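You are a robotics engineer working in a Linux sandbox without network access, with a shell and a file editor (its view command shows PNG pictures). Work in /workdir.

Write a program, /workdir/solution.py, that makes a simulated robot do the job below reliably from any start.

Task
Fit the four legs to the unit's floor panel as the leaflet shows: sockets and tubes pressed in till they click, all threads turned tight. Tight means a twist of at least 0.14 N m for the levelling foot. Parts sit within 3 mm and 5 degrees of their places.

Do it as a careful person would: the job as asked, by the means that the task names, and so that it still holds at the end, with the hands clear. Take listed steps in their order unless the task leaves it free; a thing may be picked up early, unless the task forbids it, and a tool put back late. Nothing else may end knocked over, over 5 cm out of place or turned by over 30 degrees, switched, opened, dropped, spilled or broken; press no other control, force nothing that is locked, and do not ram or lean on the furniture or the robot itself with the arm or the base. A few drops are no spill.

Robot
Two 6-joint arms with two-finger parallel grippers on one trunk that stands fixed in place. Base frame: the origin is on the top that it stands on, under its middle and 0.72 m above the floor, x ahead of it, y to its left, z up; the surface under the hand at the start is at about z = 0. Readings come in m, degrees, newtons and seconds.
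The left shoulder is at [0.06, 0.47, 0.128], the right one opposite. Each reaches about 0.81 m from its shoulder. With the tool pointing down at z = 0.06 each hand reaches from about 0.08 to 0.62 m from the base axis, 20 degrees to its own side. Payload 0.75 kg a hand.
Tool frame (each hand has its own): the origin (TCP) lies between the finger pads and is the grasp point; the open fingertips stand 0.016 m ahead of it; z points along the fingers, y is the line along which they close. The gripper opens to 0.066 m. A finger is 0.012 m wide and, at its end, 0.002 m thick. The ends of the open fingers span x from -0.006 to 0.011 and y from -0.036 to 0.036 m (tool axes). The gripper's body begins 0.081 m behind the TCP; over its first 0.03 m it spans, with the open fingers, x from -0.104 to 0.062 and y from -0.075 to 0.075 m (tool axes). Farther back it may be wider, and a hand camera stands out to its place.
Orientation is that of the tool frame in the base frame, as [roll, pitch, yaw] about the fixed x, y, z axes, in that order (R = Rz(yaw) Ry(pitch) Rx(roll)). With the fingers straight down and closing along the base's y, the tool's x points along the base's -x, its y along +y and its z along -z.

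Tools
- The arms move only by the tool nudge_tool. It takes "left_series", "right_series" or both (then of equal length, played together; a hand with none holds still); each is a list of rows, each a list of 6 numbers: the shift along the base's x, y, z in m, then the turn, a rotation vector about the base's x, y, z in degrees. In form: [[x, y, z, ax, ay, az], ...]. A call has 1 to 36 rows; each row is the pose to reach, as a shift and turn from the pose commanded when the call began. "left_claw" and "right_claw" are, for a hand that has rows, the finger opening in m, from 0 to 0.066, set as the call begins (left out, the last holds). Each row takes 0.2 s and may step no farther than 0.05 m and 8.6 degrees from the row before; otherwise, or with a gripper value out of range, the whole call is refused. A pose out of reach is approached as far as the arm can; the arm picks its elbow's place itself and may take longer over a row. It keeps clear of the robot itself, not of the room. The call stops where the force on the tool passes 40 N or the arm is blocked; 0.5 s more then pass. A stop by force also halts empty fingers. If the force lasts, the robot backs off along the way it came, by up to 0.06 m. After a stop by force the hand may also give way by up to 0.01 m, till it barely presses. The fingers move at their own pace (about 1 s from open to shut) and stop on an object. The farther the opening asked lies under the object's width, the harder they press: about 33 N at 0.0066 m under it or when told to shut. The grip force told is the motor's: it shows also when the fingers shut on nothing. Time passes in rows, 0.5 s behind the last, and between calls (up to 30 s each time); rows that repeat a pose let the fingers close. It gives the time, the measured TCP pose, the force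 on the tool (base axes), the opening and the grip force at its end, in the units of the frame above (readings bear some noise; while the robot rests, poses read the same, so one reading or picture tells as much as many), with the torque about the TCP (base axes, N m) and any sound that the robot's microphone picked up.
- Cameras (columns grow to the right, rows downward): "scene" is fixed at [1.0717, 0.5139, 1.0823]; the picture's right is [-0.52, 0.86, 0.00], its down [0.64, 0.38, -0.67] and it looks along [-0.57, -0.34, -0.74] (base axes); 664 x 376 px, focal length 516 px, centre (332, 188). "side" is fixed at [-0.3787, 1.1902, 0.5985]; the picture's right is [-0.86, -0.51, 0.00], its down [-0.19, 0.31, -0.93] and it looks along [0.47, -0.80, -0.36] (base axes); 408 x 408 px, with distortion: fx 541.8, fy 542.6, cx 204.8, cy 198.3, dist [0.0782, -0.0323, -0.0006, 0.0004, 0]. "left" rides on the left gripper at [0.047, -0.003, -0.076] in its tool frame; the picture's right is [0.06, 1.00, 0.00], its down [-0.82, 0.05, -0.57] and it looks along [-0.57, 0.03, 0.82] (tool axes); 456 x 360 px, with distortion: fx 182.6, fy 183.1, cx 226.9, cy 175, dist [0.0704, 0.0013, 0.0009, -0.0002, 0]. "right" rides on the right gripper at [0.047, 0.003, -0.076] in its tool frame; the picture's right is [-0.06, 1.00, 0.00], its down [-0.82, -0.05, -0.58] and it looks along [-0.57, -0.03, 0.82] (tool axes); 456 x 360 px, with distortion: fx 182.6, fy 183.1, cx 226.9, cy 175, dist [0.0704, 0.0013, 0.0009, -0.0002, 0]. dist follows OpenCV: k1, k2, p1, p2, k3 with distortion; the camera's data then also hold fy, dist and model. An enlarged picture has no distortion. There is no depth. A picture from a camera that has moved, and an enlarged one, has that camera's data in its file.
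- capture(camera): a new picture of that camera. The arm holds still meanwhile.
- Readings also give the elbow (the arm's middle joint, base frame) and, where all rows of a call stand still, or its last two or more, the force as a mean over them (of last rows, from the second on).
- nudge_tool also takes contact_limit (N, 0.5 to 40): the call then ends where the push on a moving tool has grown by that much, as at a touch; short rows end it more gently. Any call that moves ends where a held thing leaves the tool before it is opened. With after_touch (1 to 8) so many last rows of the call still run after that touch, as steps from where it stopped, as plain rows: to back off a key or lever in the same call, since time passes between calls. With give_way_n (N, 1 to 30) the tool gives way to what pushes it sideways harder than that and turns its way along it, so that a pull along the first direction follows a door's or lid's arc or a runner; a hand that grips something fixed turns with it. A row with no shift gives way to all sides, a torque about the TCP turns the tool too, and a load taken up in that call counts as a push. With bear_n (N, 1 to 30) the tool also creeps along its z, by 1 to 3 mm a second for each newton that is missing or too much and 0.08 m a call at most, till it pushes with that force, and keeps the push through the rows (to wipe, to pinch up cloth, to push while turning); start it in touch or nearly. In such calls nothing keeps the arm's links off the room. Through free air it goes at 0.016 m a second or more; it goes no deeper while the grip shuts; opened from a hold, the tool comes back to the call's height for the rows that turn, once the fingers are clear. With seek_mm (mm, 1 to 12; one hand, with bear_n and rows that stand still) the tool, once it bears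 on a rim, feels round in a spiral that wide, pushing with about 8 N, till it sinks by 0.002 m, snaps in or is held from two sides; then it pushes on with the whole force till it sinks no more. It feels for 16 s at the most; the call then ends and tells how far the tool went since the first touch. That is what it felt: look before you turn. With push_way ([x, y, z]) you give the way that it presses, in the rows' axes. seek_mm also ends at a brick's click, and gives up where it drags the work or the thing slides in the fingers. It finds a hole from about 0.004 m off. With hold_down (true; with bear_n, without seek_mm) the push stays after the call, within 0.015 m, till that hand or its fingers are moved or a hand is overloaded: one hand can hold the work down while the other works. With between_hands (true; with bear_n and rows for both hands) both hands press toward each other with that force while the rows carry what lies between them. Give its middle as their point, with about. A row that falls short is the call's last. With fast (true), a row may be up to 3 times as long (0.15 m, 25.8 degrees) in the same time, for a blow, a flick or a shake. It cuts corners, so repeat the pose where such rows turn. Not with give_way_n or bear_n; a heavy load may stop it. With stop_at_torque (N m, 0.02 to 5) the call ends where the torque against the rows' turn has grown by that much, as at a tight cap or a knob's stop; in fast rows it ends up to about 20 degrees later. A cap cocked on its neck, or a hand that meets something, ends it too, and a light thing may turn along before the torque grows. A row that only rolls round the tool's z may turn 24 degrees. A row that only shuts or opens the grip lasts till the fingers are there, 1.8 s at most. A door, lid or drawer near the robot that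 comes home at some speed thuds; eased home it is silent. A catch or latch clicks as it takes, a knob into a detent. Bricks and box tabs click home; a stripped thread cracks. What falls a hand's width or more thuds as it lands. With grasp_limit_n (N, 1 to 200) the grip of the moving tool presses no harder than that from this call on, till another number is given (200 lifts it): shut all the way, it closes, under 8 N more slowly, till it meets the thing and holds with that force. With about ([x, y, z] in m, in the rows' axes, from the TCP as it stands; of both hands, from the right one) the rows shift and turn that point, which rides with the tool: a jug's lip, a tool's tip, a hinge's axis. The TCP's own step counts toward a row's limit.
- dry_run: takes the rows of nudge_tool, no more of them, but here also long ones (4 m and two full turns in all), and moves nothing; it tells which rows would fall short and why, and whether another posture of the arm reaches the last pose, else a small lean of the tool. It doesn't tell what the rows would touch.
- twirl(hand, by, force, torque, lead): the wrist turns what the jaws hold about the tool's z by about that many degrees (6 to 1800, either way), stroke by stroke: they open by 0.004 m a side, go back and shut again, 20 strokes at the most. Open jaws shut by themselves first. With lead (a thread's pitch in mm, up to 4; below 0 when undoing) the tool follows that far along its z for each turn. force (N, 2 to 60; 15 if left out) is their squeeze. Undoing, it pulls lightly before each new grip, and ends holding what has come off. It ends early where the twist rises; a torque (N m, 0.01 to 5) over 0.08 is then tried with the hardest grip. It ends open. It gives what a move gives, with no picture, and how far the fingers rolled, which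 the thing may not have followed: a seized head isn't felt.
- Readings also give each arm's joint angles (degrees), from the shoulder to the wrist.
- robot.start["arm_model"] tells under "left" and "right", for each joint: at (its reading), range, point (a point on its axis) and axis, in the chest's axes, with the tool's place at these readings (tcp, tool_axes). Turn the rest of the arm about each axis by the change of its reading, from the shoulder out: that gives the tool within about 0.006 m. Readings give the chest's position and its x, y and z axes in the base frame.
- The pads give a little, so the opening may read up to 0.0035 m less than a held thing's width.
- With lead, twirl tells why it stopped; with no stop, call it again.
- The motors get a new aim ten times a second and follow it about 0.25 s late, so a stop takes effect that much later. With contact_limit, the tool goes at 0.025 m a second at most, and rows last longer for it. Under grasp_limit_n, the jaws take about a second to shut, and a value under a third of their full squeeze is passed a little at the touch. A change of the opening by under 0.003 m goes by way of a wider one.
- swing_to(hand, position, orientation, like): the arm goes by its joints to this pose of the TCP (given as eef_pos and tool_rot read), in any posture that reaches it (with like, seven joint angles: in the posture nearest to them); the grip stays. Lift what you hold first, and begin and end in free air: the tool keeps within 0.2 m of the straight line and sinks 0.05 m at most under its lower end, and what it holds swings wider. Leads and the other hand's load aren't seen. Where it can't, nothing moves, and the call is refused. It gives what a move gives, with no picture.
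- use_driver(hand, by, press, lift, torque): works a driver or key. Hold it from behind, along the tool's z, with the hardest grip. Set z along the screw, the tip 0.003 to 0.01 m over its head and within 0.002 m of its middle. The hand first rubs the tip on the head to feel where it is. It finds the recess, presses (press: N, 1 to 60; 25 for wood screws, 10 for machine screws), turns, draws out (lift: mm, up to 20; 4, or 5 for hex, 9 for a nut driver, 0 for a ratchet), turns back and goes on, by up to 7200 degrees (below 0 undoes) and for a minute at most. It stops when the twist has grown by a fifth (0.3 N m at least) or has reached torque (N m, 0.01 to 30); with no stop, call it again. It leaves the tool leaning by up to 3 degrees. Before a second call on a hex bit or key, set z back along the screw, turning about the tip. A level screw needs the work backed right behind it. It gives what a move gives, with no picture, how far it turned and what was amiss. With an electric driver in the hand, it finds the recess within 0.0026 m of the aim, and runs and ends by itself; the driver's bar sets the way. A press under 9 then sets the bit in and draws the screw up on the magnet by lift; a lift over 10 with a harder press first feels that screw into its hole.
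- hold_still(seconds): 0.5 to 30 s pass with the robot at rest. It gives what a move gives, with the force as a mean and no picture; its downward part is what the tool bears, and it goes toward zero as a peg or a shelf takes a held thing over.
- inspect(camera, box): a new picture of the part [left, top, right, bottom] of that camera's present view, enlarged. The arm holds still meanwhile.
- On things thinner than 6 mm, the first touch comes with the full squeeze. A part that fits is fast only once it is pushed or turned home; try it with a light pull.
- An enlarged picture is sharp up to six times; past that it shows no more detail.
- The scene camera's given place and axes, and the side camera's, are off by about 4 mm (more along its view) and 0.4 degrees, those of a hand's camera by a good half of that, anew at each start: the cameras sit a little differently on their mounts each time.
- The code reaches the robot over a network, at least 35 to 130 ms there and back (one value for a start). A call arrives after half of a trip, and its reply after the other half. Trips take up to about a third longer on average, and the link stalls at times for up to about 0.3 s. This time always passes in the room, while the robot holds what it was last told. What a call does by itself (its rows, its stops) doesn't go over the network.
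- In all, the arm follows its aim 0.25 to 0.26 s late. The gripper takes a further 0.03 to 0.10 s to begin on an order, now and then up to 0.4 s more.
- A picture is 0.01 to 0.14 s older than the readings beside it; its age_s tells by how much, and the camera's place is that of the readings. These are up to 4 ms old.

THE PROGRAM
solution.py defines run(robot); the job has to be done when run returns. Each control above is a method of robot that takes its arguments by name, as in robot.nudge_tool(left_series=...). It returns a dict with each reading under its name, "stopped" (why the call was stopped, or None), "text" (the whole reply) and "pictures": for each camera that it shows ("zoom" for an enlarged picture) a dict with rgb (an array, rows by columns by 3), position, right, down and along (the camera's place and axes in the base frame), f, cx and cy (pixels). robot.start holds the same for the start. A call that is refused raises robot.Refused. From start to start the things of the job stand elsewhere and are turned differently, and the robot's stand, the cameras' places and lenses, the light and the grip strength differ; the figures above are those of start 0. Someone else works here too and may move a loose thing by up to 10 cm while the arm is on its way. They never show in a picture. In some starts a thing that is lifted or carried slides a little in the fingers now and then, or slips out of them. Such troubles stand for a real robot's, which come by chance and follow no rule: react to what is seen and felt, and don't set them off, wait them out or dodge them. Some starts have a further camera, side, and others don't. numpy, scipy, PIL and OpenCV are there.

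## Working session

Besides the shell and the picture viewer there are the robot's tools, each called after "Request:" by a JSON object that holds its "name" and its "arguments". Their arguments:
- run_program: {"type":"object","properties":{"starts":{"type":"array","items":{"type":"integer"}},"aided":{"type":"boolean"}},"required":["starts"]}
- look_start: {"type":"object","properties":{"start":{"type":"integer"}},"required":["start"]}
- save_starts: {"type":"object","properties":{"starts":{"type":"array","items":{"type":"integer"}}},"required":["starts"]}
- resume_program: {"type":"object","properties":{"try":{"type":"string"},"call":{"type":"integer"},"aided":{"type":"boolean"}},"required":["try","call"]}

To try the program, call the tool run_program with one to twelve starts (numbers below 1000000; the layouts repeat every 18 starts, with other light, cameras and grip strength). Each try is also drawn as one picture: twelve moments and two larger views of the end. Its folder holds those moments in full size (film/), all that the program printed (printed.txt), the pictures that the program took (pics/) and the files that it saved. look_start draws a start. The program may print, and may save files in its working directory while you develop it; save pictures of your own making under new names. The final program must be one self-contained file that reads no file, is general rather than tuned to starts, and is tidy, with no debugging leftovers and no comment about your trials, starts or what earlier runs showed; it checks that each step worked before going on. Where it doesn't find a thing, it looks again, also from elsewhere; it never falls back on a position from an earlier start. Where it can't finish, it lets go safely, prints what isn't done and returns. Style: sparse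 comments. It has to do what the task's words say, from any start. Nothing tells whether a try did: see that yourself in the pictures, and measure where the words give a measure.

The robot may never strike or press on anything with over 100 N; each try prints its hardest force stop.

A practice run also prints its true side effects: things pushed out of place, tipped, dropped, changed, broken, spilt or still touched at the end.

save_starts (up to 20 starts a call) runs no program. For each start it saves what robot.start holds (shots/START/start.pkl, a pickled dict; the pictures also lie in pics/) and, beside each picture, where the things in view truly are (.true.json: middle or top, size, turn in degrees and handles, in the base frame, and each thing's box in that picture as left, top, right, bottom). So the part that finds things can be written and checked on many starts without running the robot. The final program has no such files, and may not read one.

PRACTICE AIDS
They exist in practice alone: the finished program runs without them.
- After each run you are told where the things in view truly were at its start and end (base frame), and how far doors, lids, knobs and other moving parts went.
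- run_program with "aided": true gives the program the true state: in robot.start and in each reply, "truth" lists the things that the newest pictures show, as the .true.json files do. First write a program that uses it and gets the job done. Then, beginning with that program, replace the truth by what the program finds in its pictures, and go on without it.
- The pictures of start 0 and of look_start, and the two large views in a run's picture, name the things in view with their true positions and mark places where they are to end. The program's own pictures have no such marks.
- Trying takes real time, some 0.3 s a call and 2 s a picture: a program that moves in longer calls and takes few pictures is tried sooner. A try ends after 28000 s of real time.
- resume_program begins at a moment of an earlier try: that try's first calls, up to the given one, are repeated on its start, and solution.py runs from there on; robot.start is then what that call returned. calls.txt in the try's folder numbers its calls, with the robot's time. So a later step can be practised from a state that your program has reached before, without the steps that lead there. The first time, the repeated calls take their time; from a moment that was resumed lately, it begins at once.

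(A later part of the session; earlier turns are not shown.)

```bash
cd /workdir; ls; ls src dev runs | head -150; wc -l src/*; cat build.sh res.sh
```

```text
build.sh
dev
mont.py
pics
res.sh
runs
shots
solution.py
src
start0
dev:
cmp.py
collect.py
cover.py
dims.py
dims2.py
dl.py
e1.py
e10.py
e11.py
e2.py
e3.py
e4.py
e5.py
e6.py
e7.py
e8.py
e9.py
ed.py
endchk.py
f.sh
ff.py
fing.py
fing2.py
fing3.py
fits_014_start20.pkl
fits_014_start22.pkl
fits_014_start24.pkl
fits_014_start26.pkl
fits_014_start27.pkl
fits_014_start28.pkl
fits_014_start30.pkl
fits_014_start33.pkl
held.py
kin0.py
lay.py
lib.py
lint.py
logwrap.py
mv.py
mv2.py
mv3.py
mv4.py
nz.py
p1.py
pic.py
pic2.py
pnp0.py
prep.py
q1.py
q10.py
q2.py
q3.py
q4.py
q5.py
q6.py
q7.py
q8.py
q9.py
rings.py
rp.py
rp5.py
rp6.py
src_v1
src_v2
src_v3
src_v4
src_v5
stiff.py
stiff2.py
sv.py
sv_10008.pkl
sv_1012.pkl
sv_20.pkl
sv_2006.pkl
sv_22.pkl
sv_24.pkl
sv_26.pkl
sv_27.pkl
sv_28.pkl
sv_30.pkl
sv_3007.pkl
sv_33.pkl
sv_4001.pkl
sv_5011.pkl
sv_6005.pkl
sv_7015.pkl
sv_8006.pkl
sv_9016.pkl
t1.py
t2.py
t3.py
t4.py
t5.py
tdet.py
tm.py
tpanel.py
tr.py
z1.py
z2.py
z3.py
z4.py
z5.py

runs:
002_start1
003_start17
004_start17
004_start3
005_start17
006_start17
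007_start17
008_start17
009_start17
010_start0
010_start10
010_start12
010_start2
010_start4
010_start5
010_start7
010_start8
010_start9
011_start17
012_start0
012_start17
013_start17
014_start20
014_start22
014_start24
014_start26
014_start27
014_start28
014_start30
014_start33
015_start10008
015_start1012
015_start2006
015_start3007
015_start4001
015_start5011
015_start6005
015_start7015
015_start8006
015_start9016
016_start1012
017_start10
017_start12
017_start4
017_start5
  107 src/a_geom.py
  107 src/b_parts.py
  314 src/c_vision.py
  276 src/d_arm.py
  155 src/e_world.py
  628 src/f_job.py
 1587 total
#!/bin/bash
# build.sh [final | extra files]
cd /workdir
if [ "$1" = final ]; then cat src/*.py | grep -v '#D$' > solution.py; else cat src/*.py dev/logwrap.py "$@" > solution.py; fi
python3 -c "import solution"
#!/bin/bash
# res.sh "run:N run:N ..." [extra.py]; stops when the present kind is all fitted
echo "def main(robot):
    def off(W): return sum(norm(np.subtract(a.reply[h+'_eef_pos'],robot.start[h+'_eef_pos'])) for h,a in W.arms.items())
    C=[(c.split(':')[0],int(c.split(':')[1])) for c in '$1'.split()]
    c=min(C,key=lambda c:off(restore(robot,*c))); W=restore(robot,*c); dbg('resumed',c,off(W))
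    W.patience=PATIENCE; W.decoys=[]
    for a in W.arms.values(): a.failures=[]
    level=min(W.fitted); adv=Job.advance
    def advance(s):
        adv(s)
        if min(s.fitted)>level: s.patience=0
    Job.advance=advance
    if '_seen' in globals(): _seen.add(sum(W.fitted))
    W.work()" > /tmp/res.py; /workdir/build.sh $2 /tmp/res.py
```

```bash
cd /workdir; cat src/f_job.py
```

```text
# The job

HARD_PUSH = 32
PATIENCE = 40
EASY_REACH, PANEL_LEEWAY = 0.515, 0.033
ROLLS = np.arange(-150, 151, 15) * DEG
SURVEY = [(-70, 0.3, 0), (-60, 0.35, 0), (-50, 0.4, 0), (-40, 0.5, 0), (-10, 0.5, 0), (-10, 0.4, 0), (10, 0.25, 0),
          (30, 0.15, 10), (-10, 0.15, 10), (-90, 0.2, 10)]
MOST_LEAN = 57 * DEG
# The share of its edges that a picture has to show of a part
CLEAR, CLEAR_IF_FALLEN = {"socket": 0.7, "tube": 0.55, "foot": 0.45}, 0.78
CUBE = np.array(list(product((-1, 1), repeat=3)))


def hover(kind):
    return HEIGHT[kind] + 0.03 - STANDING[kind].grip


class Job(World):
    def __init__(self, robot):
        super().__init__(robot)
        self.active, self.fitter, self.corner = self.arms["left"], None, None
        self.placed, self.unseen = False, 0
        self.first_panel, self.surveys, self.patience = None, 0, PATIENCE

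    @property
    def kind(self):
        return KINDS[min(self.fitted)]

    def seat(self):
        return seat(self.panel, self.corner, self.kind)

    # Getting about

    def park(self, arm):
        self.travel(arm, arm.from_polar(0, 0.22, 0.26))

    def turn_to(self, arm):
        if self.active is not arm:
            self.park(self.active)
        self.active = arm

    def above(self, T):
        """T, raised till the hand and its load clear all parts."""
        top = HEIGHT["tube"] + (0, 0, 0.024, 0.04)[max(self.fitted)] + 0.02 * self.placed
        return raised(T, max(0, top + 0.072 - T[2, 3]))

    def route(self, arm, target, start=None):
        ends = [self.above(arm.T if start is None else start), self.above(target)]
        vias = [arm.from_polar(swing, np.clip(radius, 0.18, 0.48), *rest) for swing, radius, *rest in map(arm.polar, ends)]
        return [ends[0], *vias * int(flat_distance(*ends) > 0.1), ends[1], target]

    def travel(self, arm, target, claw=None):
        arm.move(*self.route(arm, target), claw=claw)

    def awkwardness(self, arm, hands, T):
        """A cost for poses of the hand that works at T. Those near which something has just failed cost more."""
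        posts = self.posts()
        posts = posts[np.abs(flat(posts) - flat(T[:3, 3])) > 0.025]
        roll = abs(arm.polar(hands[0])[3])
        tried = sum(np.exp(-norm(between(failed, hands[0]) / np.repeat([0.1, 0.5], 3)) ** 2) for failed in arm.failures)
        return max(self.crowding(posts, hand) for hand in hands) + 0.1 * roll ** 2 + 100 * (roll > 160 * DEG) + tried

    def handiest(self, arm, options, force=0.0):
        """Of options (a cost, the hand's poses and a label), the cheapest that the arm can follow and push at."""
        options = sorted((option for option in options if option[0] < np.inf), key=lambda option: option[0])
        for cost, hands, label in options[:60]:
            way = self.route(arm, hands[0])
            if arm.can_follow(way) and (len(hands) == 1 or arm.can_follow(way + hands[1:], force)):
                dbg('   option cost %.2f of %.2f' % (cost, min(o[0] for o in options)), force, 'polar', arm.polar(hands[-1]) * [1 / DEG, 1, 1, 1 / DEG, 1 / DEG, 1 / DEG])  #D
                return hands[0], label
        if force:
            return self.handiest(arm, options)
        raise Setback(f"the {arm.hand} arm can't reach the place")

    # Finding things

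    def glance(self, arm):
        view = self.look(arm.hand)
        view.panel = self.sight_panel(view)
        return view

    def sweep(self, arm, shift=0):
        self.turn_to(arm)
        for swing, radius, lean in SURVEY:
            self.travel(arm, arm.from_polar(np.sign(arm.shoulder[1]) * (swing + shift) * DEG, radius, 0.28, 0, 0, lean * DEG))
            yield self.look(arm.hand)

    def find_panel(self):
        if self.spot_panel([self.look(name) for name in self.lenses]):
            return
        for arm in [self.active] if self.active.load else self.arms.values():
            for view in self.sweep(arm):
                if self.spot_panel([view] + [self.look(name) for name in self.fixed]):
                    return
        raise Setback("the panel was not found")

    def overlook_panel(self, arm, *viewpoints):
        self.turn_to(arm)
        for roll, z in viewpoints:
            swing, radius = arm.polar(self.panel)[:2]
            self.travel(arm, self.above(arm.from_polar(swing, min(radius, 0.5), z, roll * DEG) @ pose([0.03, 0, 0])))
            if not self.glance(arm).panel.good:
                self.find_panel()

    def jostled(self, how_far=0.002):
        self.belief.loosen("panel", [how_far, how_far, how_far / norm(CORNERS[0])])

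    def survey(self):
        """Look the whole table over. If that is needed again, parts may have fallen."""
        views = []
        for arm in self.arms.values():
            self.overlook_panel(arm, (0, 0.2), (65, 0.17), (-65, 0.17))
            for view in self.sweep(arm, shift=wrap(12 * self.surveys, 36)):
                self.sight_panel(view)
                views.append(view)
        if self.surveys:
            self.postures = POSTURES
        self.loose, self.surveys, self.patience = [], self.surveys + 1, self.patience - 4
        self.take_stock(views)
        if self.surveys == 1:
            self.map_clutter(views)
        dbg('survey', [(p.kind[0], *p.T[:2, 3].round(3).tolist()) for p in self.loose], 'leaflet', self.leaflet[:2, 3]); cv2.imwrite('clutter.png', (self.clutter[::-1, ::-1] * 255).astype('u1'))  #D

    def note(self, part):
        self.loose.append(Part(part.kind, pose(self.ground(flat(part.middle)))))

    def forget(self, part):
        self.loose = [other for other in self.loose if other is not part]

    def nearest(self, kind, T):
        parts = [part for part in self.loose if part.kind == kind and flat_distance(part.T, T) < 0.13]
        return min(parts, key=lambda part: flat_distance(part.T, T), default=None)

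    def look_around(self, arm, part):
        swing, radius = arm.polar(part.T)[:2]
        for out in (-0.08, 0.04):
            self.travel(arm, arm.from_polar(swing, np.clip(radius + out, 0.15, 0.48), 0.28, 0, 0, 5 * DEG))
            self.take_stock([self.glance(arm)])
            if self.nearest(*part):
                return self.nearest(*part)
        raise Setback(f"a {part.kind} is not where it was")

    def examine(self, arm, part):
        """The part as a close view shows it, if it does."""
        view = self.look(arm.hand, part.middle + CUBE * (0.045 if self.surveys == 1 else 0.06))
        postures = [posture for posture in self.postures if COLOUR[posture.kind] == COLOUR[part.kind]]

        def best_of(orientations):
            starts = [Part(kind, resting(kind, R, part.T[:3, 3])) for kind, R in orientations]
            return fit_part(view, starts, lambda T: spread(4, 3, 0.5, 10) if T[2, 2] > 0.99 else spread(7, 6, 7, 10),
                            lambda seen: CLEAR[seen.kind] if seen.upright else CLEAR_IF_FALLEN)

        seen, margin = best_of((kind, R) for kind, tilt, yaws, *_ in postures for R in turns([tilt], yaws[::2]))
        if self.surveys > 1 and margin < 0.1:
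            spins = (0, 30, 60) if part.kind == "socket" else [0]
            perched = best_of((part.kind, R) for R in turns(range(25, 160, 26), range(0, 360, 30), spins))
            seen, margin = max((seen, margin), perched, key=lambda result: result[1])
        dbg('   table fit', seen.kind, (seen.middle - part.middle) * 1e3, 'tilt %.0f' % (tilt_of(seen.T) / DEG), '%.2f' % margin)  #D
        return seen if margin > 0 else None

    def approach(self, arm, part, goal):
        """Come down over the part, following it if it has been moved; gives it as seen from there, and the grasp."""
        for _ in range(4):
            expected = part.T
            grasp = self.grasp_for(arm, part, goal)
            self.travel(arm, self.above(grasp), OPEN)
            self.take_stock([self.glance(arm)])
            part = self.nearest(*part) or self.look_around(arm, part)
            if flat_distance(part.T, expected) > 0.02:
                dbg('   moved', expected[:3, 3], part.T[:3, 3])  #D
                continue
            arm.move(pose((part.T - expected)[:3, 3] + UP * hover(part.kind if self.surveys == 1 else "tube")) @ grasp)
            seen = self.examine(arm, part)
            if seen:
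                self.forget(part)
                return seen, arm.within_reach(pose((seen.T - expected)[:3, 3]) @ grasp @ pose([-0.002, 0, 0]))
            arm.failures.append(grasp)
        self.forget(part)
        self.decoys.append(part)
        raise Setback(f"what looked like a {part.kind} is none")

    # Choosing

    def assign(self):
        """The part to fetch next, the arm to fetch it with, its corner and the arm to fit it with."""
        corners = [corner for corner in range(4) if self.fitted[corner] == min(self.fitted)]
        parts = [part for part in self.loose if part.kind == self.kind][:len(corners)]

        def effort(arm, T, comfortable):
            tried = sum(flat_distance(failed, T) < 0.06 for failed in arm.failures)
            return arm.distance(T) + (max(0, arm.distance(T) - comfortable) / 0.015) ** 2 + 0.8 * tried

        def errand(part, corner):
            return min(((effort(fetcher, part.T, 0.59) + effort(fitter, seat(self.panel, corner, self.kind), 0.54)
                         + 2 * (fetcher is not fitter), part, fetcher, corner, fitter)
                        for fetcher, fitter in product(self.arms.values(), repeat=2)), key=lambda choice: choice[0])

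        plans = [list(map(errand, parts, order)) for order in permutations(corners, len(parts))]
        plan = min(plans, key=lambda plan: sum(choice[0] for choice in plan))
        return min(plan, key=lambda choice: choice[0])[1:]

    def grasp_for(self, arm, part, goal=None):
        """Where to hold a standing part. A socket is held so that it can be pressed in at the goal as well."""
        swing, radius, z = arm.polar(part.T)[:3]
        options, pressed = [], part.kind == "socket" and goal is not None
        for roll, lean in product(ROLLS, np.array([0, -10, -20, -30, 10, 20]) * DEG):
            T = arm.within_reach(arm.from_polar(swing, radius, z + part.posture.grip, roll) @ pose(R=ry(-lean)))
            cost, hands = (T[2, 1] / (2 * DEG)) ** 2 + abs(T[2, 0]) / (8 * DEG) + self.awkwardness(arm, [T], part.T), [T]
            if pressed:
                ends = [goal @ pose(R=rz(quarter * np.pi / 2)) @ inv(part.T) @ T for quarter in range(4)]
                end = arm.within_reach(min(ends, key=lambda end: abs(arm.polar(end)[3])))
                cost, hands = cost + 0.1 * arm.polar(end)[3] ** 2, [T, *self.route(arm, end, T)]
            options.append((cost, hands, None))
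        return self.handiest(arm, options, HARD_PUSH * pressed)[0]

    def leaning_grasp(self, arm, part):
        """Where to hold a fallen part: with the jaws level, and as nearly from its top as may be."""
        options, square = [], part.kind == "socket" and part.posture.tilt == 180
        for R in turns(range(-180, 180, 9), range(0, 360, 90 if square else 10)):
            hand = part.T @ pose(UP * part.posture.grip, R @ DOWNWARD) @ pose([-0.002, 0, -0.005])
            if -hand[2, 2] > np.cos(MOST_LEAN) and abs(hand[2, 1]) < 0.5 and not arm.strain(hand):
                options.append((tilt_of(R) / (10 * DEG) + (hand[2, 1] / 0.1) ** 2 + self.awkwardness(arm, [hand], hand), [hand], None))
        return self.handiest(arm, options)[0]

    def free_spots(self, arms):
        """A few free places, on the table or the panel, that these arms reach."""
        posts = np.vstack([self.posts(), [Part("socket", seat(self.panel, corner, "socket")).post for corner in range(4)]])
        room = np.minimum((np.abs(TABLE[..., None] - flat(posts)) - posts[:, 2]).min(-1), off_leaflet(self.leaflet, solid(TABLE)))
        reach = np.max([np.abs(TABLE - flat(arm.shoulder)) for arm in arms], 0)
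        cost = np.maximum(np.abs(reach - 0.4), 0.06 * len(arms)) + 3 * np.maximum(0.07 - room, 0) - 0.1 * np.minimum(room, 0.15)
        cost += cv2.dilate(self.clutter, np.ones((21, 21)), borderType=cv2.BORDER_CONSTANT, borderValue=1)
        cost += (np.abs(self.off_panel(TABLE)) < 0.04) | (TABLE.real < 0.1)
        cost += 0.03 * np.abs(TABLE - flat(self.active.T[:3, 3]))
        worst = cost.min() + 0.015
        for _ in range(4):
            if cost.min() < worst:
                place = TABLE.flat[cost.argmin()]
                cost[np.abs(TABLE - place) < 0.06] = np.inf
                yield self.ground(place)

    def nearer_panel(self):
        """A pose of the panel, close to its first and clear of all else, at which its open corners are easier to reach."""
        rim = solid(flat(np.linspace(SQUARE, np.roll(SQUARE, 1, 0), 20) * PANEL_HALF).ravel())
        corners = solid(flat(CORNERS[np.less(self.fitted, len(KINDS))]))
        shoulders = np.array([arm.shoulder for arm in self.arms.values()])
        posts = np.array([part.post for part in self.loose] + [TRUNK] + [[x, y, BASE_RADIUS, z] for x, y, z in shoulders])

        def room(T):
            return np.minimum(np.r_[off_panel(T, posts[:, :3]) - posts[:, 2], off_leaflet(self.leaflet, apply(T, rim)).min()], 0.015)

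        def cost(T):
            reach = np.abs(flat(apply(T, corners))[:, None] - flat(shoulders)).min(1).max()
            return max(reach, EASY_REACH) + 2 * norm(between(self.panel, T) * [1, 1, 0, 0, 0, 0.2]) ** 2

        poses = [moved(self.panel, np.r_[solid(shift), UP * yaw * DEG])
                 for shift in grid(0.005, (-0.035, 0.036), (-0.035, 0.036)).ravel() for yaw in range(-10, 11, 2)]
        needed = room(self.panel)
        best = min([T for T in poses if flat_distance(T, self.first_panel) < PANEL_LEEWAY and (room(T) >= needed).all()
                    and abs(between(self.first_panel, T)[5]) < 15 * DEG], key=cost, default=self.panel)
        return best if cost(best) < cost(self.panel) - 0.015 else None

    # Handling

    def check_grip(self, arm, posture):
        if abs(arm.gap + 0.001 - posture.width) > 0.0065:
            raise Setback(f"the {arm.hand} hand did not get hold of the {posture.kind}")

    def take(self, arm, grasp, posture):
        """Come down round a part from just over it, and grip it."""
        arm.move(raised(grasp, arm.T[2, 3] - grasp[2, 3] - 0.005), grasp, speed=0.08)
        if (arm.T - grasp)[2, 3] > 0.012:
            raise Setback(f"something is in the {arm.hand} hand's way")
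        arm.settle(grasp, 0.002)
        arm.grip(0)
        dbg('   gripped', arm.gap, between(grasp, arm.T)[:3] * 1e3, arm.reply[arm.hand + '_finger_force'])  #D
        self.check_grip(arm, posture)

    def pick(self, arm, listed):
        self.turn_to(arm)
        part, grasp = self.approach(arm, listed, self.seat() if arm is self.fitter else None)
        self.note(part)
        if part.kind != listed.kind:
            self.decoys.append(listed)
        if not part.upright:
            self.fitter, grasp = None, self.leaning_grasp(arm, part)
            self.travel(arm, self.above(grasp))
< truncated lines 290-325 >
... scale in ((down, 1), (near, 10)))
            cost += tilt_of(goal) / (10 * DEG) + self.awkwardness(arm, [near, over, down], goal)
            options.append((cost, [near, over, down], goal))
        near, goal = self.handiest(arm, options, HARD_PUSH * (entry > 0))
        self.travel(arm, near)
        return goal

    def line_up(self, arm, T):
        over, near = (arm.within_reach(raised(T, dz), arm.held) for dz in (0.012, 0.004))
        arm.move(over, speed=0.1)
        arm.move(near, speed=0.06)
        arm.settle(near)
        dbg('   near', between(near, arm.T) * U)  #D

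    def lower(self, arm, goal, step, force):
        """Push the part toward the goal by a step; gives the height that is left."""
        left = (arm.T @ arm.held - goal)[2, 3]
        arm.bear(arm.within_reach(raised(goal, left - step), arm.held), force, rows=3 + int(step / 0.004))
        dbg('   lower', force, between(goal, arm.T @ arm.held) * U, arm.reply[arm.hand + '_wrist_force'], arm.gap, extra(arm.reply))  #D
        return (arm.T @ arm.held - goal)[2, 3]

    def let_go(self, arm):
        arm.bear(arm.T, 0, rows=2)
        arm.grip(OPEN)
        arm.load = None

    def set_down(self, arm):
        """Stand the load where the arm that is to fit it reaches it. If it is held too far aslant, lay it top toward the arm."""
        kind, R = arm.load, DOWNWARD @ arm.held[:3, :3]
        stood_up = ry(-tilt_of(R)) @ rz(-np.angle(flat(R[:, 2]))) @ R
        tilts = [tilt for tilt in (0, 10, LYING[kind].tilt, 125) if abs(tilt * DEG - tilt_of(R)) < MOST_LEAN]
        ways = [way for tilt in tilts for way in turns([tilt], range(0, 360, 15) if tilt < 45 else range(-75, 76, 15))]
        goals = [resting(kind, rz(np.angle(flat(arm.shoulder - spot))) @ way @ stood_up, spot)
                 for spot in self.free_spots({arm, self.fitter or arm}) for way in ways]
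        goal = self.carry(arm, goals, 0)
        seen = self.sight_held(arm, self.look(arm.hand))
        self.line_up(arm, raised(goal, 0 if seen else 0.008))
        self.lower(arm, goal, 0.005, 1)
        self.let_go(arm)
        self.note(Part(kind, goal))

    def draw_panel(self, arm, target):
        """Slide the panel, holding the socket at the present corner."""
        socket = Part("socket", raised(seat(self.panel, self.corner, "socket"), 0.008))
        self.turn_to(arm)
        grasp = inv(self.panel) @ self.grasp_for(arm, socket)
        self.travel(arm, raised(self.panel @ grasp, 0.03 if self.fitted[self.corner] == 1 else 0.09), OPEN)
        if not self.glance(arm).panel.good:
            raise Setback("the panel is not where it was")
        self.take(arm, arm.within_reach(self.panel @ grasp), socket.posture)
        held = inv(arm.T) @ self.panel
        self.jostled(0.008)
        arm.move(target @ inv(held), speed=0.025)
        dbg('   drawn', between(self.panel, target) * U, between(target, arm.T @ held) * U, arm.reply[arm.hand + '_wrist_force'], arm.reply[arm.hand + '_ft_torque'])  #D
        self.belief["panel"][:] += between(self.panel, arm.T @ held)[[0, 1, 5]]
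        arm.bear(arm.T, 20)
        self.let_go(arm)
        self.overlook_panel(arm, (0, 0.2))
        dbg('   panel now', between(target, self.panel) * U, between(self.first_panel, self.panel) * U)  #D

    def put_on(self, arm):
        """Lower the held part into its place, as far as it goes under a light push."""
        kind, aimed_at, held = self.kind, self.seat(), arm.held
        goal = self.carry(arm, [aimed_at @ pose(R=rz(yaw * DEG)) for yaw in range(0, 360, 90 if kind == "socket" else 15)], ENTRY[kind])
        view = self.look(arm.hand)
        if not self.sight_held(arm, view):
            raise Setback(f"the {kind} can't be made out in the {arm.hand} hand")
        if held[:3, 2] @ arm.held[:3, 2] < np.cos(12 * DEG):
            self.fitter = None
            raise Setback(f"the {kind} has turned in the fingers")
        if not self.sight_panel(view).good or flat_distance(self.seat(), aimed_at) > 0.015:
            raise Setback("the panel is not where it was")
        goal = self.seat() @ inv(aimed_at) @ goal
        self.line_up(arm, raised(goal, ENTRY[kind]))
        self.jostled()
        arm.clicks = 0
        for step, force in ((0.011, 1), (0.003, 4), (0.003, 8)) if kind == "foot" else ((0.009, 5), (0.004, 10)):
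            if self.lower(arm, goal, step, force) < ENTRY[kind] - (0.005 if kind == "foot" else 0.003) or arm.clicks:
                self.placed = True
                return goal
        raise Setback(f"a {kind} does not go into its place")

    def sight_on_leg(self, arm, rise):
        """Where the newest part of a leg is, which is expected that much over its seat."""
        kind, view = self.kind, self.look(arm.hand)
        view.covered = view.fingers | view.mask(pieces_at(kind, raised(self.seat(), rise)), 12)
        sure = self.sight_panel(view).good
        view.covered, view.T = view.fingers, arm.camera()
        fit = Fit(view, lambda T: part_edges(view, kind, T, SHOWING[kind]), raised(self.seat(), rise),
                  spread(1 if sure else 4, 4, 1, 1))
        dbg('   on leg', sure, between(self.seat(), fit.T) * U, fit.found, '%.2f' % fit.support)  #D
        self.unseen = (self.unseen + 1) * (fit.support < CLEAR[kind])
        if self.unseen:
            raise Setback(f"a {kind} is not on its leg")
        return fit.T

    def retake(self, arm):
        """Grip a part that was let go before it was home; gives its goal."""
        grasp = inv(self.seat()) @ self.grasp_for(arm, Part(self.kind, self.seat()), self.seat())
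        self.travel(arm, raised(self.seat() @ grasp, hover(self.kind) + 0.01), OPEN)
        T = self.sight_on_leg(arm, 0.004)
        self.take(arm, pose((T - self.seat())[:3, 3]) @ self.seat() @ grasp, STANDING[self.kind])
        arm.load, arm.held = self.kind, inv(arm.T) @ raised(self.seat(), T[2, 3] - SEAT[self.kind])
        self.placed = T[2, 3] < SEAT[self.kind] + ENTRY[self.kind] - 0.002
        return self.seat() if self.placed else self.put_on(arm)

    def press_home(self, arm, goal):
        """Press the part in till it clicks. One that is taken up again may have clicked before, and gets the full push."""
        again = goal is None
        if again:
            goal = self.retake(arm)
        left = (arm.T @ arm.held - goal)[2, 3]
        if left > 0.008:
            left = self.lower(arm, goal, left - 0.004, 6)
        for force in (14, 20, 26, HARD_PUSH):
            if again or not arm.clicks:
                left = self.lower(arm, goal, np.clip(left, 0.001, 0.004), force)
        self.lower(arm, goal, 0.001, 14)
        self.let_go(arm)
        arm.move(raised(arm.T, hover(self.kind)))
        if self.sight_on_leg(arm, 0)[2, 3] > SEAT[self.kind] + 0.0025 or not (arm.clicks or again):
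            raise Setback(f"a {self.kind} did not click home")

    def stroke_range(self, arm):
        """Half of the widest range of rolls through which the hand can turn at the foot."""
        swing, radius, z = arm.polar(raised(self.seat(), STANDING["foot"].grip))[:3]
        for half in ROLLS[ROLLS > 20 * DEG][::-2]:
            if arm.can_follow([arm.from_polar(swing, radius - 0.003, z, roll) for roll in (half, -half)]):
                return half
        raise Setback("there is no room to turn a foot")

    def screw_tight(self, arm):
        """Turn the foot down stroke by stroke, then try it with a twist well over the one asked for."""
        half = self.stroke_range(arm)
        rise, home, idle, roll = THREAD_LENGTH, False, 0, half

        def hand_at(foot, dz=0.0):
            swing, radius, z = arm.polar(foot @ pose(UP * STANDING["foot"].grip))[:3]
            return arm.within_reach(arm.from_polar(swing, radius, z + dz, roll))

        start = hand_at(self.seat(), rise + 0.005)
        arm.move(*(self.route(arm, start) if flat_distance(arm.T, start) > 0.004 else [start]))
        for _ in range(6 + int(6 * np.pi / half)):
            foot = self.sight_on_leg(arm, rise)
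            rise = foot[2, 3] - SEAT["foot"]
            home = home and rise < 0.005
            roll = max(arm.polar(arm.T)[3], 24 * DEG - half) if home else half
            arm.move(hand_at(foot), speed=0.06)
            arm.settle(hand_at(foot))
            arm.grip(0, 14 + 4 * idle + 8 * home)
            self.check_grip(arm, STANDING["foot"])
            self.jostled()
            gripped = arm.T  #D
            arm.bear(arm.T, 4, rows=1)
            before = arm.q[5]
            if home:
                free = arm.roll(24 * DEG, DEG, stop_at_torque=0.35)
            else:
                free = arm.roll(2 * half, 15 * DEG, PITCH, stop_at_torque=0.15)
            turned = arm.q[5] - before
            dbg('   stroke %.0f' % (turned / DEG), free, between(hand_at(foot), gripped)[:3] * 1e3, between(hand_at(foot), arm.T)[:3] * 1e3, arm.reply[arm.hand + '_wrist_force'], arm.reply[arm.hand + '_ft_torque'][2], arm.gap, [x[30:50] for x in extra(arm.reply)])  #D
            tight = not free and "torque" in (arm.reply["stopped"] or "")
            if free:
                self.let_go(arm)
                arm.roll(-turned, 20 * DEG)
            else:
                arm.grip(OPEN)
            if arm.command is None:
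                arm.back_off(0.025)
            if home and tight:
                return foot
            home, idle = tight, idle + (free and rise < 0.001)
            rise = max(0, rise - PITCH * turned / (2 * np.pi))
        raise Setback("a foot does not get tight")

    def press_leg(self, arm, foot):
        """Turning can work the socket up a little, so press the leg down with the fingertips till it stands straight."""
        for _ in range(3):
            top = apply(foot, UP * HEIGHT["foot"])
            lean = (top - self.seat()[:3, 3]) * [1, 1, 0]
            tips = pose(top + UP * FINGER[0, 0] - 2 * lean / max(1, norm(lean) / 0.005))
            hand = arm.within_reach(arm.from_polar(*arm.polar(tips)[:3]) @ pose([-FINGER[0, 1:3].mean(), 0, 0]))
            arm.move(raised(arm.T, hand[2, 3] + 0.016 - arm.T[2, 3]), raised(hand, 0.016))
            arm.grip(0.006)
            arm.move(raised(hand, 0.004), speed=0.06)
            arm.bear(raised(hand, -MM), 8)
            for force in (18, 28, 14, 0):
                arm.bear(arm.T, force, rows=2)
                dbg('   press', force, between(hand, arm.T)[:3] * 1e3, arm.reply[arm.hand + '_wrist_force'], arm.gap, extra(arm.reply))  #D
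            arm.move(raised(hand, 0.016), speed=0.06)
            arm.grip(OPEN)
            self.jostled()
            foot = self.sight_on_leg(arm, 0)
            error = apply(foot - self.seat(), UP * HEIGHT["foot"])
            if norm(error[:2]) < 0.0028 and error[2] < 0.002:
                return
        if norm(error) > 0.005:
            raise Setback("a leg does not stand straight")

    # The order of the work

    def begin(self):
        found = self.spot_panel([self.look(name) for name in self.lenses])
        for arm in self.arms.values():
            arm.anchor()
            self.park(arm)
        if not found:
            self.find_panel()
        self.survey()
        self.first_panel = self.panel

    def fetch(self):
        """Pick up the next part, unless its corner is too far off or another part has to be moved out of its way."""
        if not any(part.kind == self.kind for part in self.loose):
            self.survey()
        if not any(part.kind == self.kind for part in self.loose):
            self.decoys = []
            raise Setback(f"no {self.kind} was found")
        part, fetcher, self.corner, self.fitter = self.assign()
        mark(self, self.kind, part.T[:2, 3], fetcher.hand, self.corner, self.fitter.hand)  #D
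        blocking = [other for other in self.loose if flat_distance(other.T, self.seat()) < 0.065]
        if blocking:
            part, fetcher, self.fitter = blocking[0], self.fitter, None
        elif self.fitted[self.corner] and self.fitter.distance(self.seat()) > EASY_REACH + 0.02:
            target = self.nearer_panel()
            if target is not None:
                return self.draw_panel(self.fitter, target)
        self.pick(fetcher, part)

    def advance(self):
        """Take the next step toward fitting a part."""
        if self.first_panel is None:
            return self.begin()
        if not (self.placed or self.active.load):
            return self.fetch()
        if self.active.load and self.active is not self.fitter:
            return self.set_down(self.active)
        arm = self.fitter
        self.turn_to(arm)
        goal = None if self.placed else self.put_on(arm)
        if self.kind == "foot":
            self.let_go(arm)
            self.press_leg(arm, self.screw_tight(arm))
        else:
            self.press_home(arm, goal)
        self.fitted[self.corner] += 1
        self.placed, self.patience = False, PATIENCE
        for arm in self.arms.values():
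            arm.failures = []

    def get_clear(self):
        """Let go of whatever is not a loose part, and rise."""
        arm = self.active
        if arm.load and arm.gap < 0.025:
            self.placed = arm is self.fitter and norm((arm.T @ arm.held - self.seat())[:3, 3] * [3, 3, 1]) < 0.045
            arm.load, self.loose = None, self.loose if self.placed else []
        if self.placed or not arm.load:
            arm.grip(OPEN)
            arm.load = None
        for arm in self.arms.values():
            if arm.command is None:
                arm.back_off(0.03)
            arm.move(self.above(arm.T))
            arm.anchor()

    def recover(self):
        self.active.failures.append(self.active.T)
        self.get_clear()
        if self.unseen >= 3:
            self.placed, self.loose, self.unseen = False, [], 0
        if self.active.load and len(self.active.failures) % 3 == 0:
            self.fitter = None
        if self.active is self.fitter:
            self.jostled(0.005)
            self.overlook_panel(self.active, (0, 0.2))

    def finish(self):
        for _ in range(3):
            with suppress(Setback, self.robot.Refused):
                self.get_clear()
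                if self.active.load:
                    self.fitter = None
                    self.set_down(self.active)
                self.park(self.active)
                break
        for place, count in zip(self.corner_places(), self.fitted):
            if count < len(KINDS):
                print(f"Not fitted at the corner near ({place.real:.2f}, {place.imag:.2f}):", ", ".join(KINDS[count:]))

    def work(self):
        step = self.advance
        while min(self.fitted) < len(KINDS) and self.patience > 0:
            self.patience -= 1
            try:
                step()
                step = self.advance
            except (Setback, self.robot.Refused) as trouble:
                print("Setback:", trouble)
                step = self.recover
        self.finish()


def run(robot):
    Job(robot).work()
```

```bash
cd /workdir; sed -n 285,330p src/f_job.py; cat src/e_world.py src/b_parts.py
```

```text
        if part.kind != listed.kind:
            self.decoys.append(listed)
        if not part.upright:
            self.fitter, grasp = None, self.leaning_grasp(arm, part)
            self.travel(arm, self.above(grasp))
        elif part.kind != listed.kind:
            raise Setback(f"what looked like a {listed.kind} is a {part.kind}")
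        self.take(arm, grasp, part.posture)
        arm.load, arm.held = self.loose.pop().kind, inv(arm.T) @ part.T
        arm.held[1, 3] = 0

    def sight_held(self, arm, view):
        """See how the load sits in the fingers, in which it may have slid and turned; says whether the view shows it."""
        def cov_at(T):
            return spread_in(arm.T @ pivot, [2.5 * doubt, 0.5, 2.5 * doubt], [1.5, 5 * doubt, 3 * doubt], T)

        def needed(part):
            askew = abs(arm.T[:3, 1] @ part.T[:3, 2])
            return CLEAR[part.kind] + 0.03 * max(0, askew / DEG - 2)

        pivot, view.covered = pose([0, 0, 0.01]), view.fingers
        for doubt, slides, angles in ((1, [0], [0]), (2, [0, 0.008], range(-60, 61, 20))):
            starts = [Part(arm.load, arm.T @ raised(pivot, slide) @ pose(R=ry(angle * DEG)) @ inv(pivot) @ arm.held)
                      for slide, angle in product(slides, angles)]
            part, margin = fit_part(view, starts, cov_at, needed)
            dbg('   held fit', (inv(arm.T) @ part.T)[:3, 3] * 1e3, between(arm.held, inv(arm.T) @ part.T) * U, '%.2f' % margin, arm.gap)  #D
            if margin > 0.2:
                break
        if margin > 0:
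            arm.held = inv(arm.T) @ part.T
            view.covered = view.fingers | view.mask(pieces_at(*part), 3)
        return margin > 0

    def carry(self, arm, goals, entry):
        """Carry the load to near the handiest of the goals, which it enters by that depth; gives that goal."""
        options = []
        for goal in goals:
            over, down = (arm.within_reach(raised(goal, dz), arm.held) for dz in (entry + 0.02, 0))
            aside = -0.04 * over[:3, 0] * [1, 1, 0] * (entry > 0)
            near = arm.within_reach(pose(aside) @ raised(goal, entry + 0.02), arm.held)
            cost = sum(norm(between(hand @ arm.held, goal)[3:]) / (scale * DEG) for hand, scale in ((down, 1), (near, 10)))
            cost += tilt_of(goal) / (10 * DEG) + self.awkwardness(arm, [near, over, down], goal)
            options.append((cost, [near, over, down], goal))
        near, goal = self.handiest(arm, options, HARD_PUSH * (entry > 0))
        self.travel(arm, near)
        return goal
# The work place

TRUNK = [0, 0, 0.05, 0.12]
BASE_RADIUS = 0.1
CLUTTER_TOP = 0.19


class World:
    def __init__(self, robot):
        self.robot, self.belief = robot, Belief()
        self.arms = {hand: Arm(robot, hand, self.belief) for hand in HANDS}
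        self.lenses = robot.start["pictures"]
        self.fixed = [name for name in self.lenses if name not in HANDS]
        for name in self.fixed:
            self.belief.add(name, np.sqrt(spread(6, 6, 0.5, 0.5).diagonal()))
        self.belief.add("panel", [0.015, 0.015, 3 * DEG])
        self.fitted, self.loose = [0] * 4, []
        self.postures, self.decoys = list(STANDING.values()), []
        self.clutter = self.leaflet = None

    @property
    def panel(self):
        x, y, yaw = self.belief["panel"]
        return pose([x, y, 0], rz(yaw))

    def camera(self, name):
        return self.arms[name].camera() if name in HANDS else moved(camera_pose(self.lenses[name]), self.belief[name])

    def view_of(self, name, picture):
        view = View(picture, self.camera(name))
        view.name = name
        if name in HANDS:
            arm = self.arms[name]
            margin = 0.008 + 25 * self.belief.deviations((name, "camera"))[:3].max()
            view.fingers = view.mask(finger_pieces(arm.T, arm.gap), round(view.focal[0] * margin))
            view.covered = view.fingers | view.mask(pieces_at(arm.load, arm.T @ arm.held) if arm.load else [], 6)
        return view

    def look(self, name, points=None):
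        """A new picture, enlarged to the given points."""
        if points is not None:
            lens = View(self.lenses[name], self.camera(name))
            uv = lens.project(points)
            low, high = np.clip(uv.min(0), 0, lens.size), np.clip(uv.max(0), 0, lens.size)
            part = max(((high - low) / lens.size).max(), 1 / 6)
            if np.isfinite(uv).all() and part < 0.8:
                half = part * lens.size / 2
                middle = np.clip((low + high) / 2, half, lens.size - half)
                box = np.r_[middle - half, middle + half].round().astype(int).tolist()
                return self.view_of(name, self.robot.inspect(camera=name, box=box)["pictures"]["zoom"])
        return self.view_of(name, self.robot.capture(camera=name)["pictures"][name])

    def sight_panel(self, view):
        """Correct the belief by where the view shows the panel, if it does."""
        view.T = self.camera(view.name)
        H = self.belief.slopes(lambda: view.T @ inv(self.camera(view.name)) @ self.panel)
        cov = H @ self.belief.P @ H.T
        cov += spread_in(view.T, [0.3] * 3, [0.06 if view.name in HANDS else 0.01] * 3, self.panel)
        fit = Fit(view, lambda T: unit_edges(view, T, self.fitted), self.panel, cov)
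        fit.surprise = np.sqrt(fit.shift @ inv(cov) @ fit.shift)
        needed = 0.85 if fit.found < 70 else 0.65 if view.name in HANDS else 0.45
        fit.good = fit.found > 20 and fit.support > needed and fit.surprise < 5
        if fit.good:
            self.belief.update(H, cov, fit)
            view.T = self.panel @ inv(fit.T) @ view.T
        return fit

    def spot_panel(self, views):
        """Search the views for the panel, wherever it lies; says whether they show it beyond doubt."""
        belief, yaw = self.belief, yaw_of(self.panel)
        before, trials = (belief.x, belief.P), []
        guesses = sorted((guess for view in views for guess in panel_guesses(view, 3)), key=lambda guess: -guess[0])
        for _, (x, y, angle) in guesses[:6]:
            belief.x, belief.P = before[0].copy(), before[1].copy()
            belief.fade("panel", 0)
            belief["panel"][:] = x, y, yaw + wrap(angle - yaw, np.pi)
            fits = [self.sight_panel(view) for view in views]
            fits = [fit if fit.good else self.sight_panel(view) for fit, view in zip(fits, views)]
            seen = np.vstack([NO_EDGES[:, :3]] + [apply(inv(fit.T), fit.edges[fit.matched, :3]) for fit in fits if fit.good])
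            corners = sum((norm(seen[:, :2] - corner, axis=1) < 0.038).sum() > 25 for corner in CORNERS)
            trials.append((len(seen) * (corners >= 2), belief.x, belief.P))
            if corners == 4:
                break
        evidence, belief.x, belief.P = max([(0, *before)] + trials, key=lambda trial: trial[0])
        return evidence > 0

    def off_panel(self, places):
        return off_panel(self.panel, solid(places))

    def ground(self, places):
        return solid(places, PANEL_TOP * (self.off_panel(places) < 0))

    def corner_places(self):
        return flat(apply(self.panel, solid(flat(CORNERS))))

    def take_stock(self, views):
        """Renew the list of loose parts. Those that the views don't cover are taken to be where they were."""
        evidence = sum(evidence_in(view, self.ground(TABLE)[..., 2], self.postures) for view in views)
        if self.clutter is not None:
            evidence *= (1 - 0.4 * self.clutter) * (off_leaflet(self.leaflet, solid(TABLE)) > 0)
        for part in self.loose:
            evidence[KINDS.index(part.kind)] += 0.35 * np.exp(-(np.abs(TABLE - flat(part.middle)) / 0.02) ** 2)
        for part in self.decoys:
            evidence[KINDS.index(part.kind), np.abs(TABLE - flat(part.middle)) < 0.03] *= 0.45
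        for place in self.corner_places()[np.flatnonzero(self.fitted)]:
            evidence[:, np.abs(TABLE - place) < 0.042] = 0
        missing = [sum(count <= level for count in self.fitted) for level in range(len(KINDS))]
        self.loose = []
        while True:
            evidence[np.equal(missing, 0)] = 0
            level, i, j = np.unravel_index(evidence.argmax(), evidence.shape)
            if evidence[level, i, j] < 0.22:
                return
            self.loose.append(Part(KINDS[level], pose(self.ground(TABLE[i, j]))))
            missing[level] -= 1
            evidence[:, np.abs(TABLE - TABLE[i, j]) < 0.038] = 0

    def map_clutter(self, views):
        """Mark where other things than the job's hide the table, which shows as plain patches of one colour."""
        off, votes = self.off_panel(TABLE), np.zeros(TABLE.shape)
        for hand in HANDS:
            own = [(view, view.project(solid(TABLE))) for view in views if view.name == hand]
            colours = np.array([np.log(sample(view.rgb, uv) + 5) for view, uv in own])
            shown = np.array([view.shows(uv) for view, uv in own])
            colours -= np.median(colours[shown & (off > 0.02) & (off < 0.06)], 0)
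            for (view, uv), colour, seen in zip(own, colours, shown):
                plain = seen & (sample(cv2.dilate(norm(directions(view, WHITE, 1.0), axis=2), None), uv) < 0.5)
                patches = cv2.connectedComponents(opened(plain, 7))[1]
                alike = (np.abs(colour.mean(-1) + 0.2) < 0.5) & (np.ptp(colour, axis=-1) < 0.2)
                bare = np.bincount(patches.ravel(), alike.ravel() - 0.2) > 0
                votes += (bare[patches] & (patches > 0)) - 0.2 * seen
        for part in self.loose:
            votes[np.abs(TABLE - flat(part.middle)) < 0.045] = 1
        self.clutter = cv2.GaussianBlur(opened((votes <= 0) & (off > 0.015), 5).astype("f4"), (0, 0), 2)
        self.leaflet = leaflet_in(views)

    def posts(self):
        """Upright cylinders round the parts and the robot's own feet."""
        legs = [Part(KINDS[count - 1], seat(self.panel, corner, KINDS[count - 1]))
                for corner, count in enumerate(self.fitted) if count]
        own = [TRUNK] + [[*arm.shoulder[:2], 0.05, arm.shoulder[2]] for arm in self.arms.values()]
        return np.array([part.post for part in self.loose + legs] + own)

    def crowding(self, posts, T):
        """How badly an open hand at T crowds the posts, the leaflet, the table and the clutter."""
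        fingers, body = np.array(finger_pieces(T, OPEN)), apply(T, BODY)
        points = np.vstack([*fingers, fingers[:, 1::2].mean(1), body])
        least = min(off_leaflet(self.leaflet, points).min() + 0.004, (body - self.ground(flat(body)))[:, 2].min())
        if least < 0.004:
            return np.inf
        room = np.maximum(np.abs(flat(points)[:, None] - flat(posts)) - posts[:, 2], points[:, 2:] - posts[:, 3]).min(0)
        room = np.r_[room, least - 0.008]
        cells = (flat(points) - TABLE[0, 0]) / CELL
        under = sample(self.clutter, np.c_[cells.imag, cells.real]) * (points[:, 2] < CLUTTER_TOP)
        return (np.clip(1 - room / 0.015, 0, 3) ** 2 + 10 * (room < 0.002)).sum() + 5 * under.mean()
# The parts, as convex pieces (mm); each one's origin is under its middle

SQUARE = np.array([[1, 1], [-1, 1], [-1, -1], [1, -1]])
WHITE, BLUE, BLACK = range(3)


def lathe(*profile, at=(0, 0), sides=48):
    a = np.arange(sides) * 2 * np.pi / sides
    return MM * np.vstack([np.c_[at[0] + r * np.cos(a), at[1] + r * np.sin(a), np.full(sides, z)] for r, z in profile])


def plate(half, low, high, bevel):
    inner = half - bevel
    rings = [(inner, inner, low), (inner, inner, high)]
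    rings += [(x, y, z) for x, y in ((half, inner), (inner, half)) for z in (low + bevel, high - bevel)]
    return MM * np.array([[sx * x, sy * y, z] for sx, sy in SQUARE for x, y, z in rings])


PIECES = {
    "socket": [lathe((21.5, 15), (21.5, 39.6), (21.1, 40)), plate(25.8, 10, 15.6, 1)]
    + [lathe((3, 0), (4.25, 1.3), (4.25, 11), at=16 * s, sides=16) for s in SQUARE],
    "tube": [lathe((14.8, 0), (16.2, 1.5), (16.2, 24.4)), lathe((19.1, 24.4), (19.1, 28)),
             lathe((17.2, 28), (17.2, 70.4)), lathe((14.6, 70), (14.6, 88), (12.7, 90))],
    "foot": [lathe((19.2, 0), (19.2, 24)), lathe((27.3, 24), (27.3, 34.5), (26, 36))],
}
KINDS = tuple(PIECES)
# Circles on the end faces: radius (below 0 where the inside is the brighter) and height
CIRCLES = {"socket": [(16.9, 38.2)], "tube": [(10.9, 89.8)], "foot": [(14.6, 0), (25.9, 36), (-22.05, 36)]}
SEAT = {"socket": 0.008, "tube": 0.024, "foot": 0.094}
ENTRY = {"socket": 0.010, "tube": 0.024, "foot": 0.020}
THREAD_LENGTH, PITCH = 0.013, 0.003
SHOWING = {"socket": slice(2), "tube": slice(1, 4), "foot": slice(2)}
COLOUR = {"socket": BLUE, "tube": BLACK, "foot": BLACK}
HEIGHT = {"socket": 0.040, "tube": 0.090, "foot": 0.036}

# How a part can rest: its tilt, the yaws at which it looks different, where along it to grip, and its width there
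Posture = namedtuple("Posture", "kind tilt yaws grip width")
STANDING = {"socket": Posture("socket", 0, range(0, 90, 15), 0.035, 0.0426),
            "tube": Posture("tube", 0, [0], 0.047, 0.0344),
            "foot": Posture("foot", 0, [0], 0.034, 0.0546)}
LYING = {"socket": Posture("socket", 100, range(0, 360, 20), 0.031, 0.0426),
         "tube": Posture("tube", 92, range(0, 360, 10), 0.05, 0.0344),
         "foot": Posture("foot", 90, range(0, 360, 20), 0.03, 0.0546)}
POSTURES = [*STANDING.values(), *LYING.values(), LYING["foot"]._replace(tilt=71),
            Posture("socket", 180, range(0, 90, 15), 0.013, 0.0516), Posture("foot", 180, [0], 0.009, 0.0384)]

PANEL_HALF = np.array([0.182, 0.125])
PANEL_TOP = 0.018
CORNERS = SQUARE * [0.140, 0.080]
HOLES = SQUARE * 0.016
HOLE_RADIUS = 0.005
# The leaflet leans back from its lower edge
LEAFLET_HALF, LEAFLET_SLOPE = np.array([0.117, 0.225]), 50 * DEG

# A finger's cross sections: z, the two ends in x, the inner and outer face in y
FINGER = MM * np.array([[15.6, -2, 7.2, -0.2, 1.3], [-10, -11, 12.5, 2.6, 11.5], [-38, -21, 19, 5.6, 24],
                        [-46, -24, 25.5, 6.3, 26], [-56, -27, 23, 7, 30], [-60, -19, 19, 7, 30], [-75, -19, 15, 7, 30]])
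BODY = np.array(list(product(np.linspace(-0.104, 0.062, 7), np.linspace(-0.075, 0.075, 7), np.linspace(-0.081, -0.16, 4))))


def finger_pieces(T, gap):
    rings = [[[x, gap / 2 + y, z] for x in ends for y in (inner, outer)] for z, *ends, inner, outer in FINGER]
    return [apply(T, np.vstack(pair) * [1, side, 1]) for pair in zip(rings, rings[1:]) for side in (1, -1)]


def pieces_at(kind, T):
    return [apply(T, piece) for piece in PIECES[kind]]


def resting(kind, R, place):
    T = pose(R=R) @ pose(-UP * HEIGHT[kind] / 2)
    return pose(place - UP * np.vstack(pieces_at(kind, T))[:, 2].min()) @ T


class Part(namedtuple("Part", "kind T")):
    @property
    def middle(self):
        return apply(self.T, UP * HEIGHT[self.kind] / 2)

    @property
    def upright(self):
        return tilt_of(self.T) < 10 * DEG

    @property
    def posture(self):
        return min((p for p in POSTURES if p.kind == self.kind), key=lambda p: abs(p.tilt * DEG - tilt_of(self.T)))

    @property
    def post(self):
        """An upright cylinder that holds the part: its x, y, radius and top."""
        points = np.vstack(pieces_at(*self))
        return [*self.middle[:2], np.abs(flat(points - self.middle)).max(), points[:, 2].max()]


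def off_panel(panel, points):
    return (np.abs(apply(inv(panel), points)[..., :2]) - PANEL_HALF).max(-1)


def off_leaflet(leaflet, points):
    x, y, z = np.moveaxis(apply(inv(leaflet), points), -1, 0)
    return np.maximum(z * np.cos(LEAFLET_SLOPE) - x * np.sin(LEAFLET_SLOPE), np.abs(y) - LEAFLET_HALF[1])


def seat(panel, corner, kind):
    return panel @ pose([*CORNERS[corner], SEAT[kind]])
```

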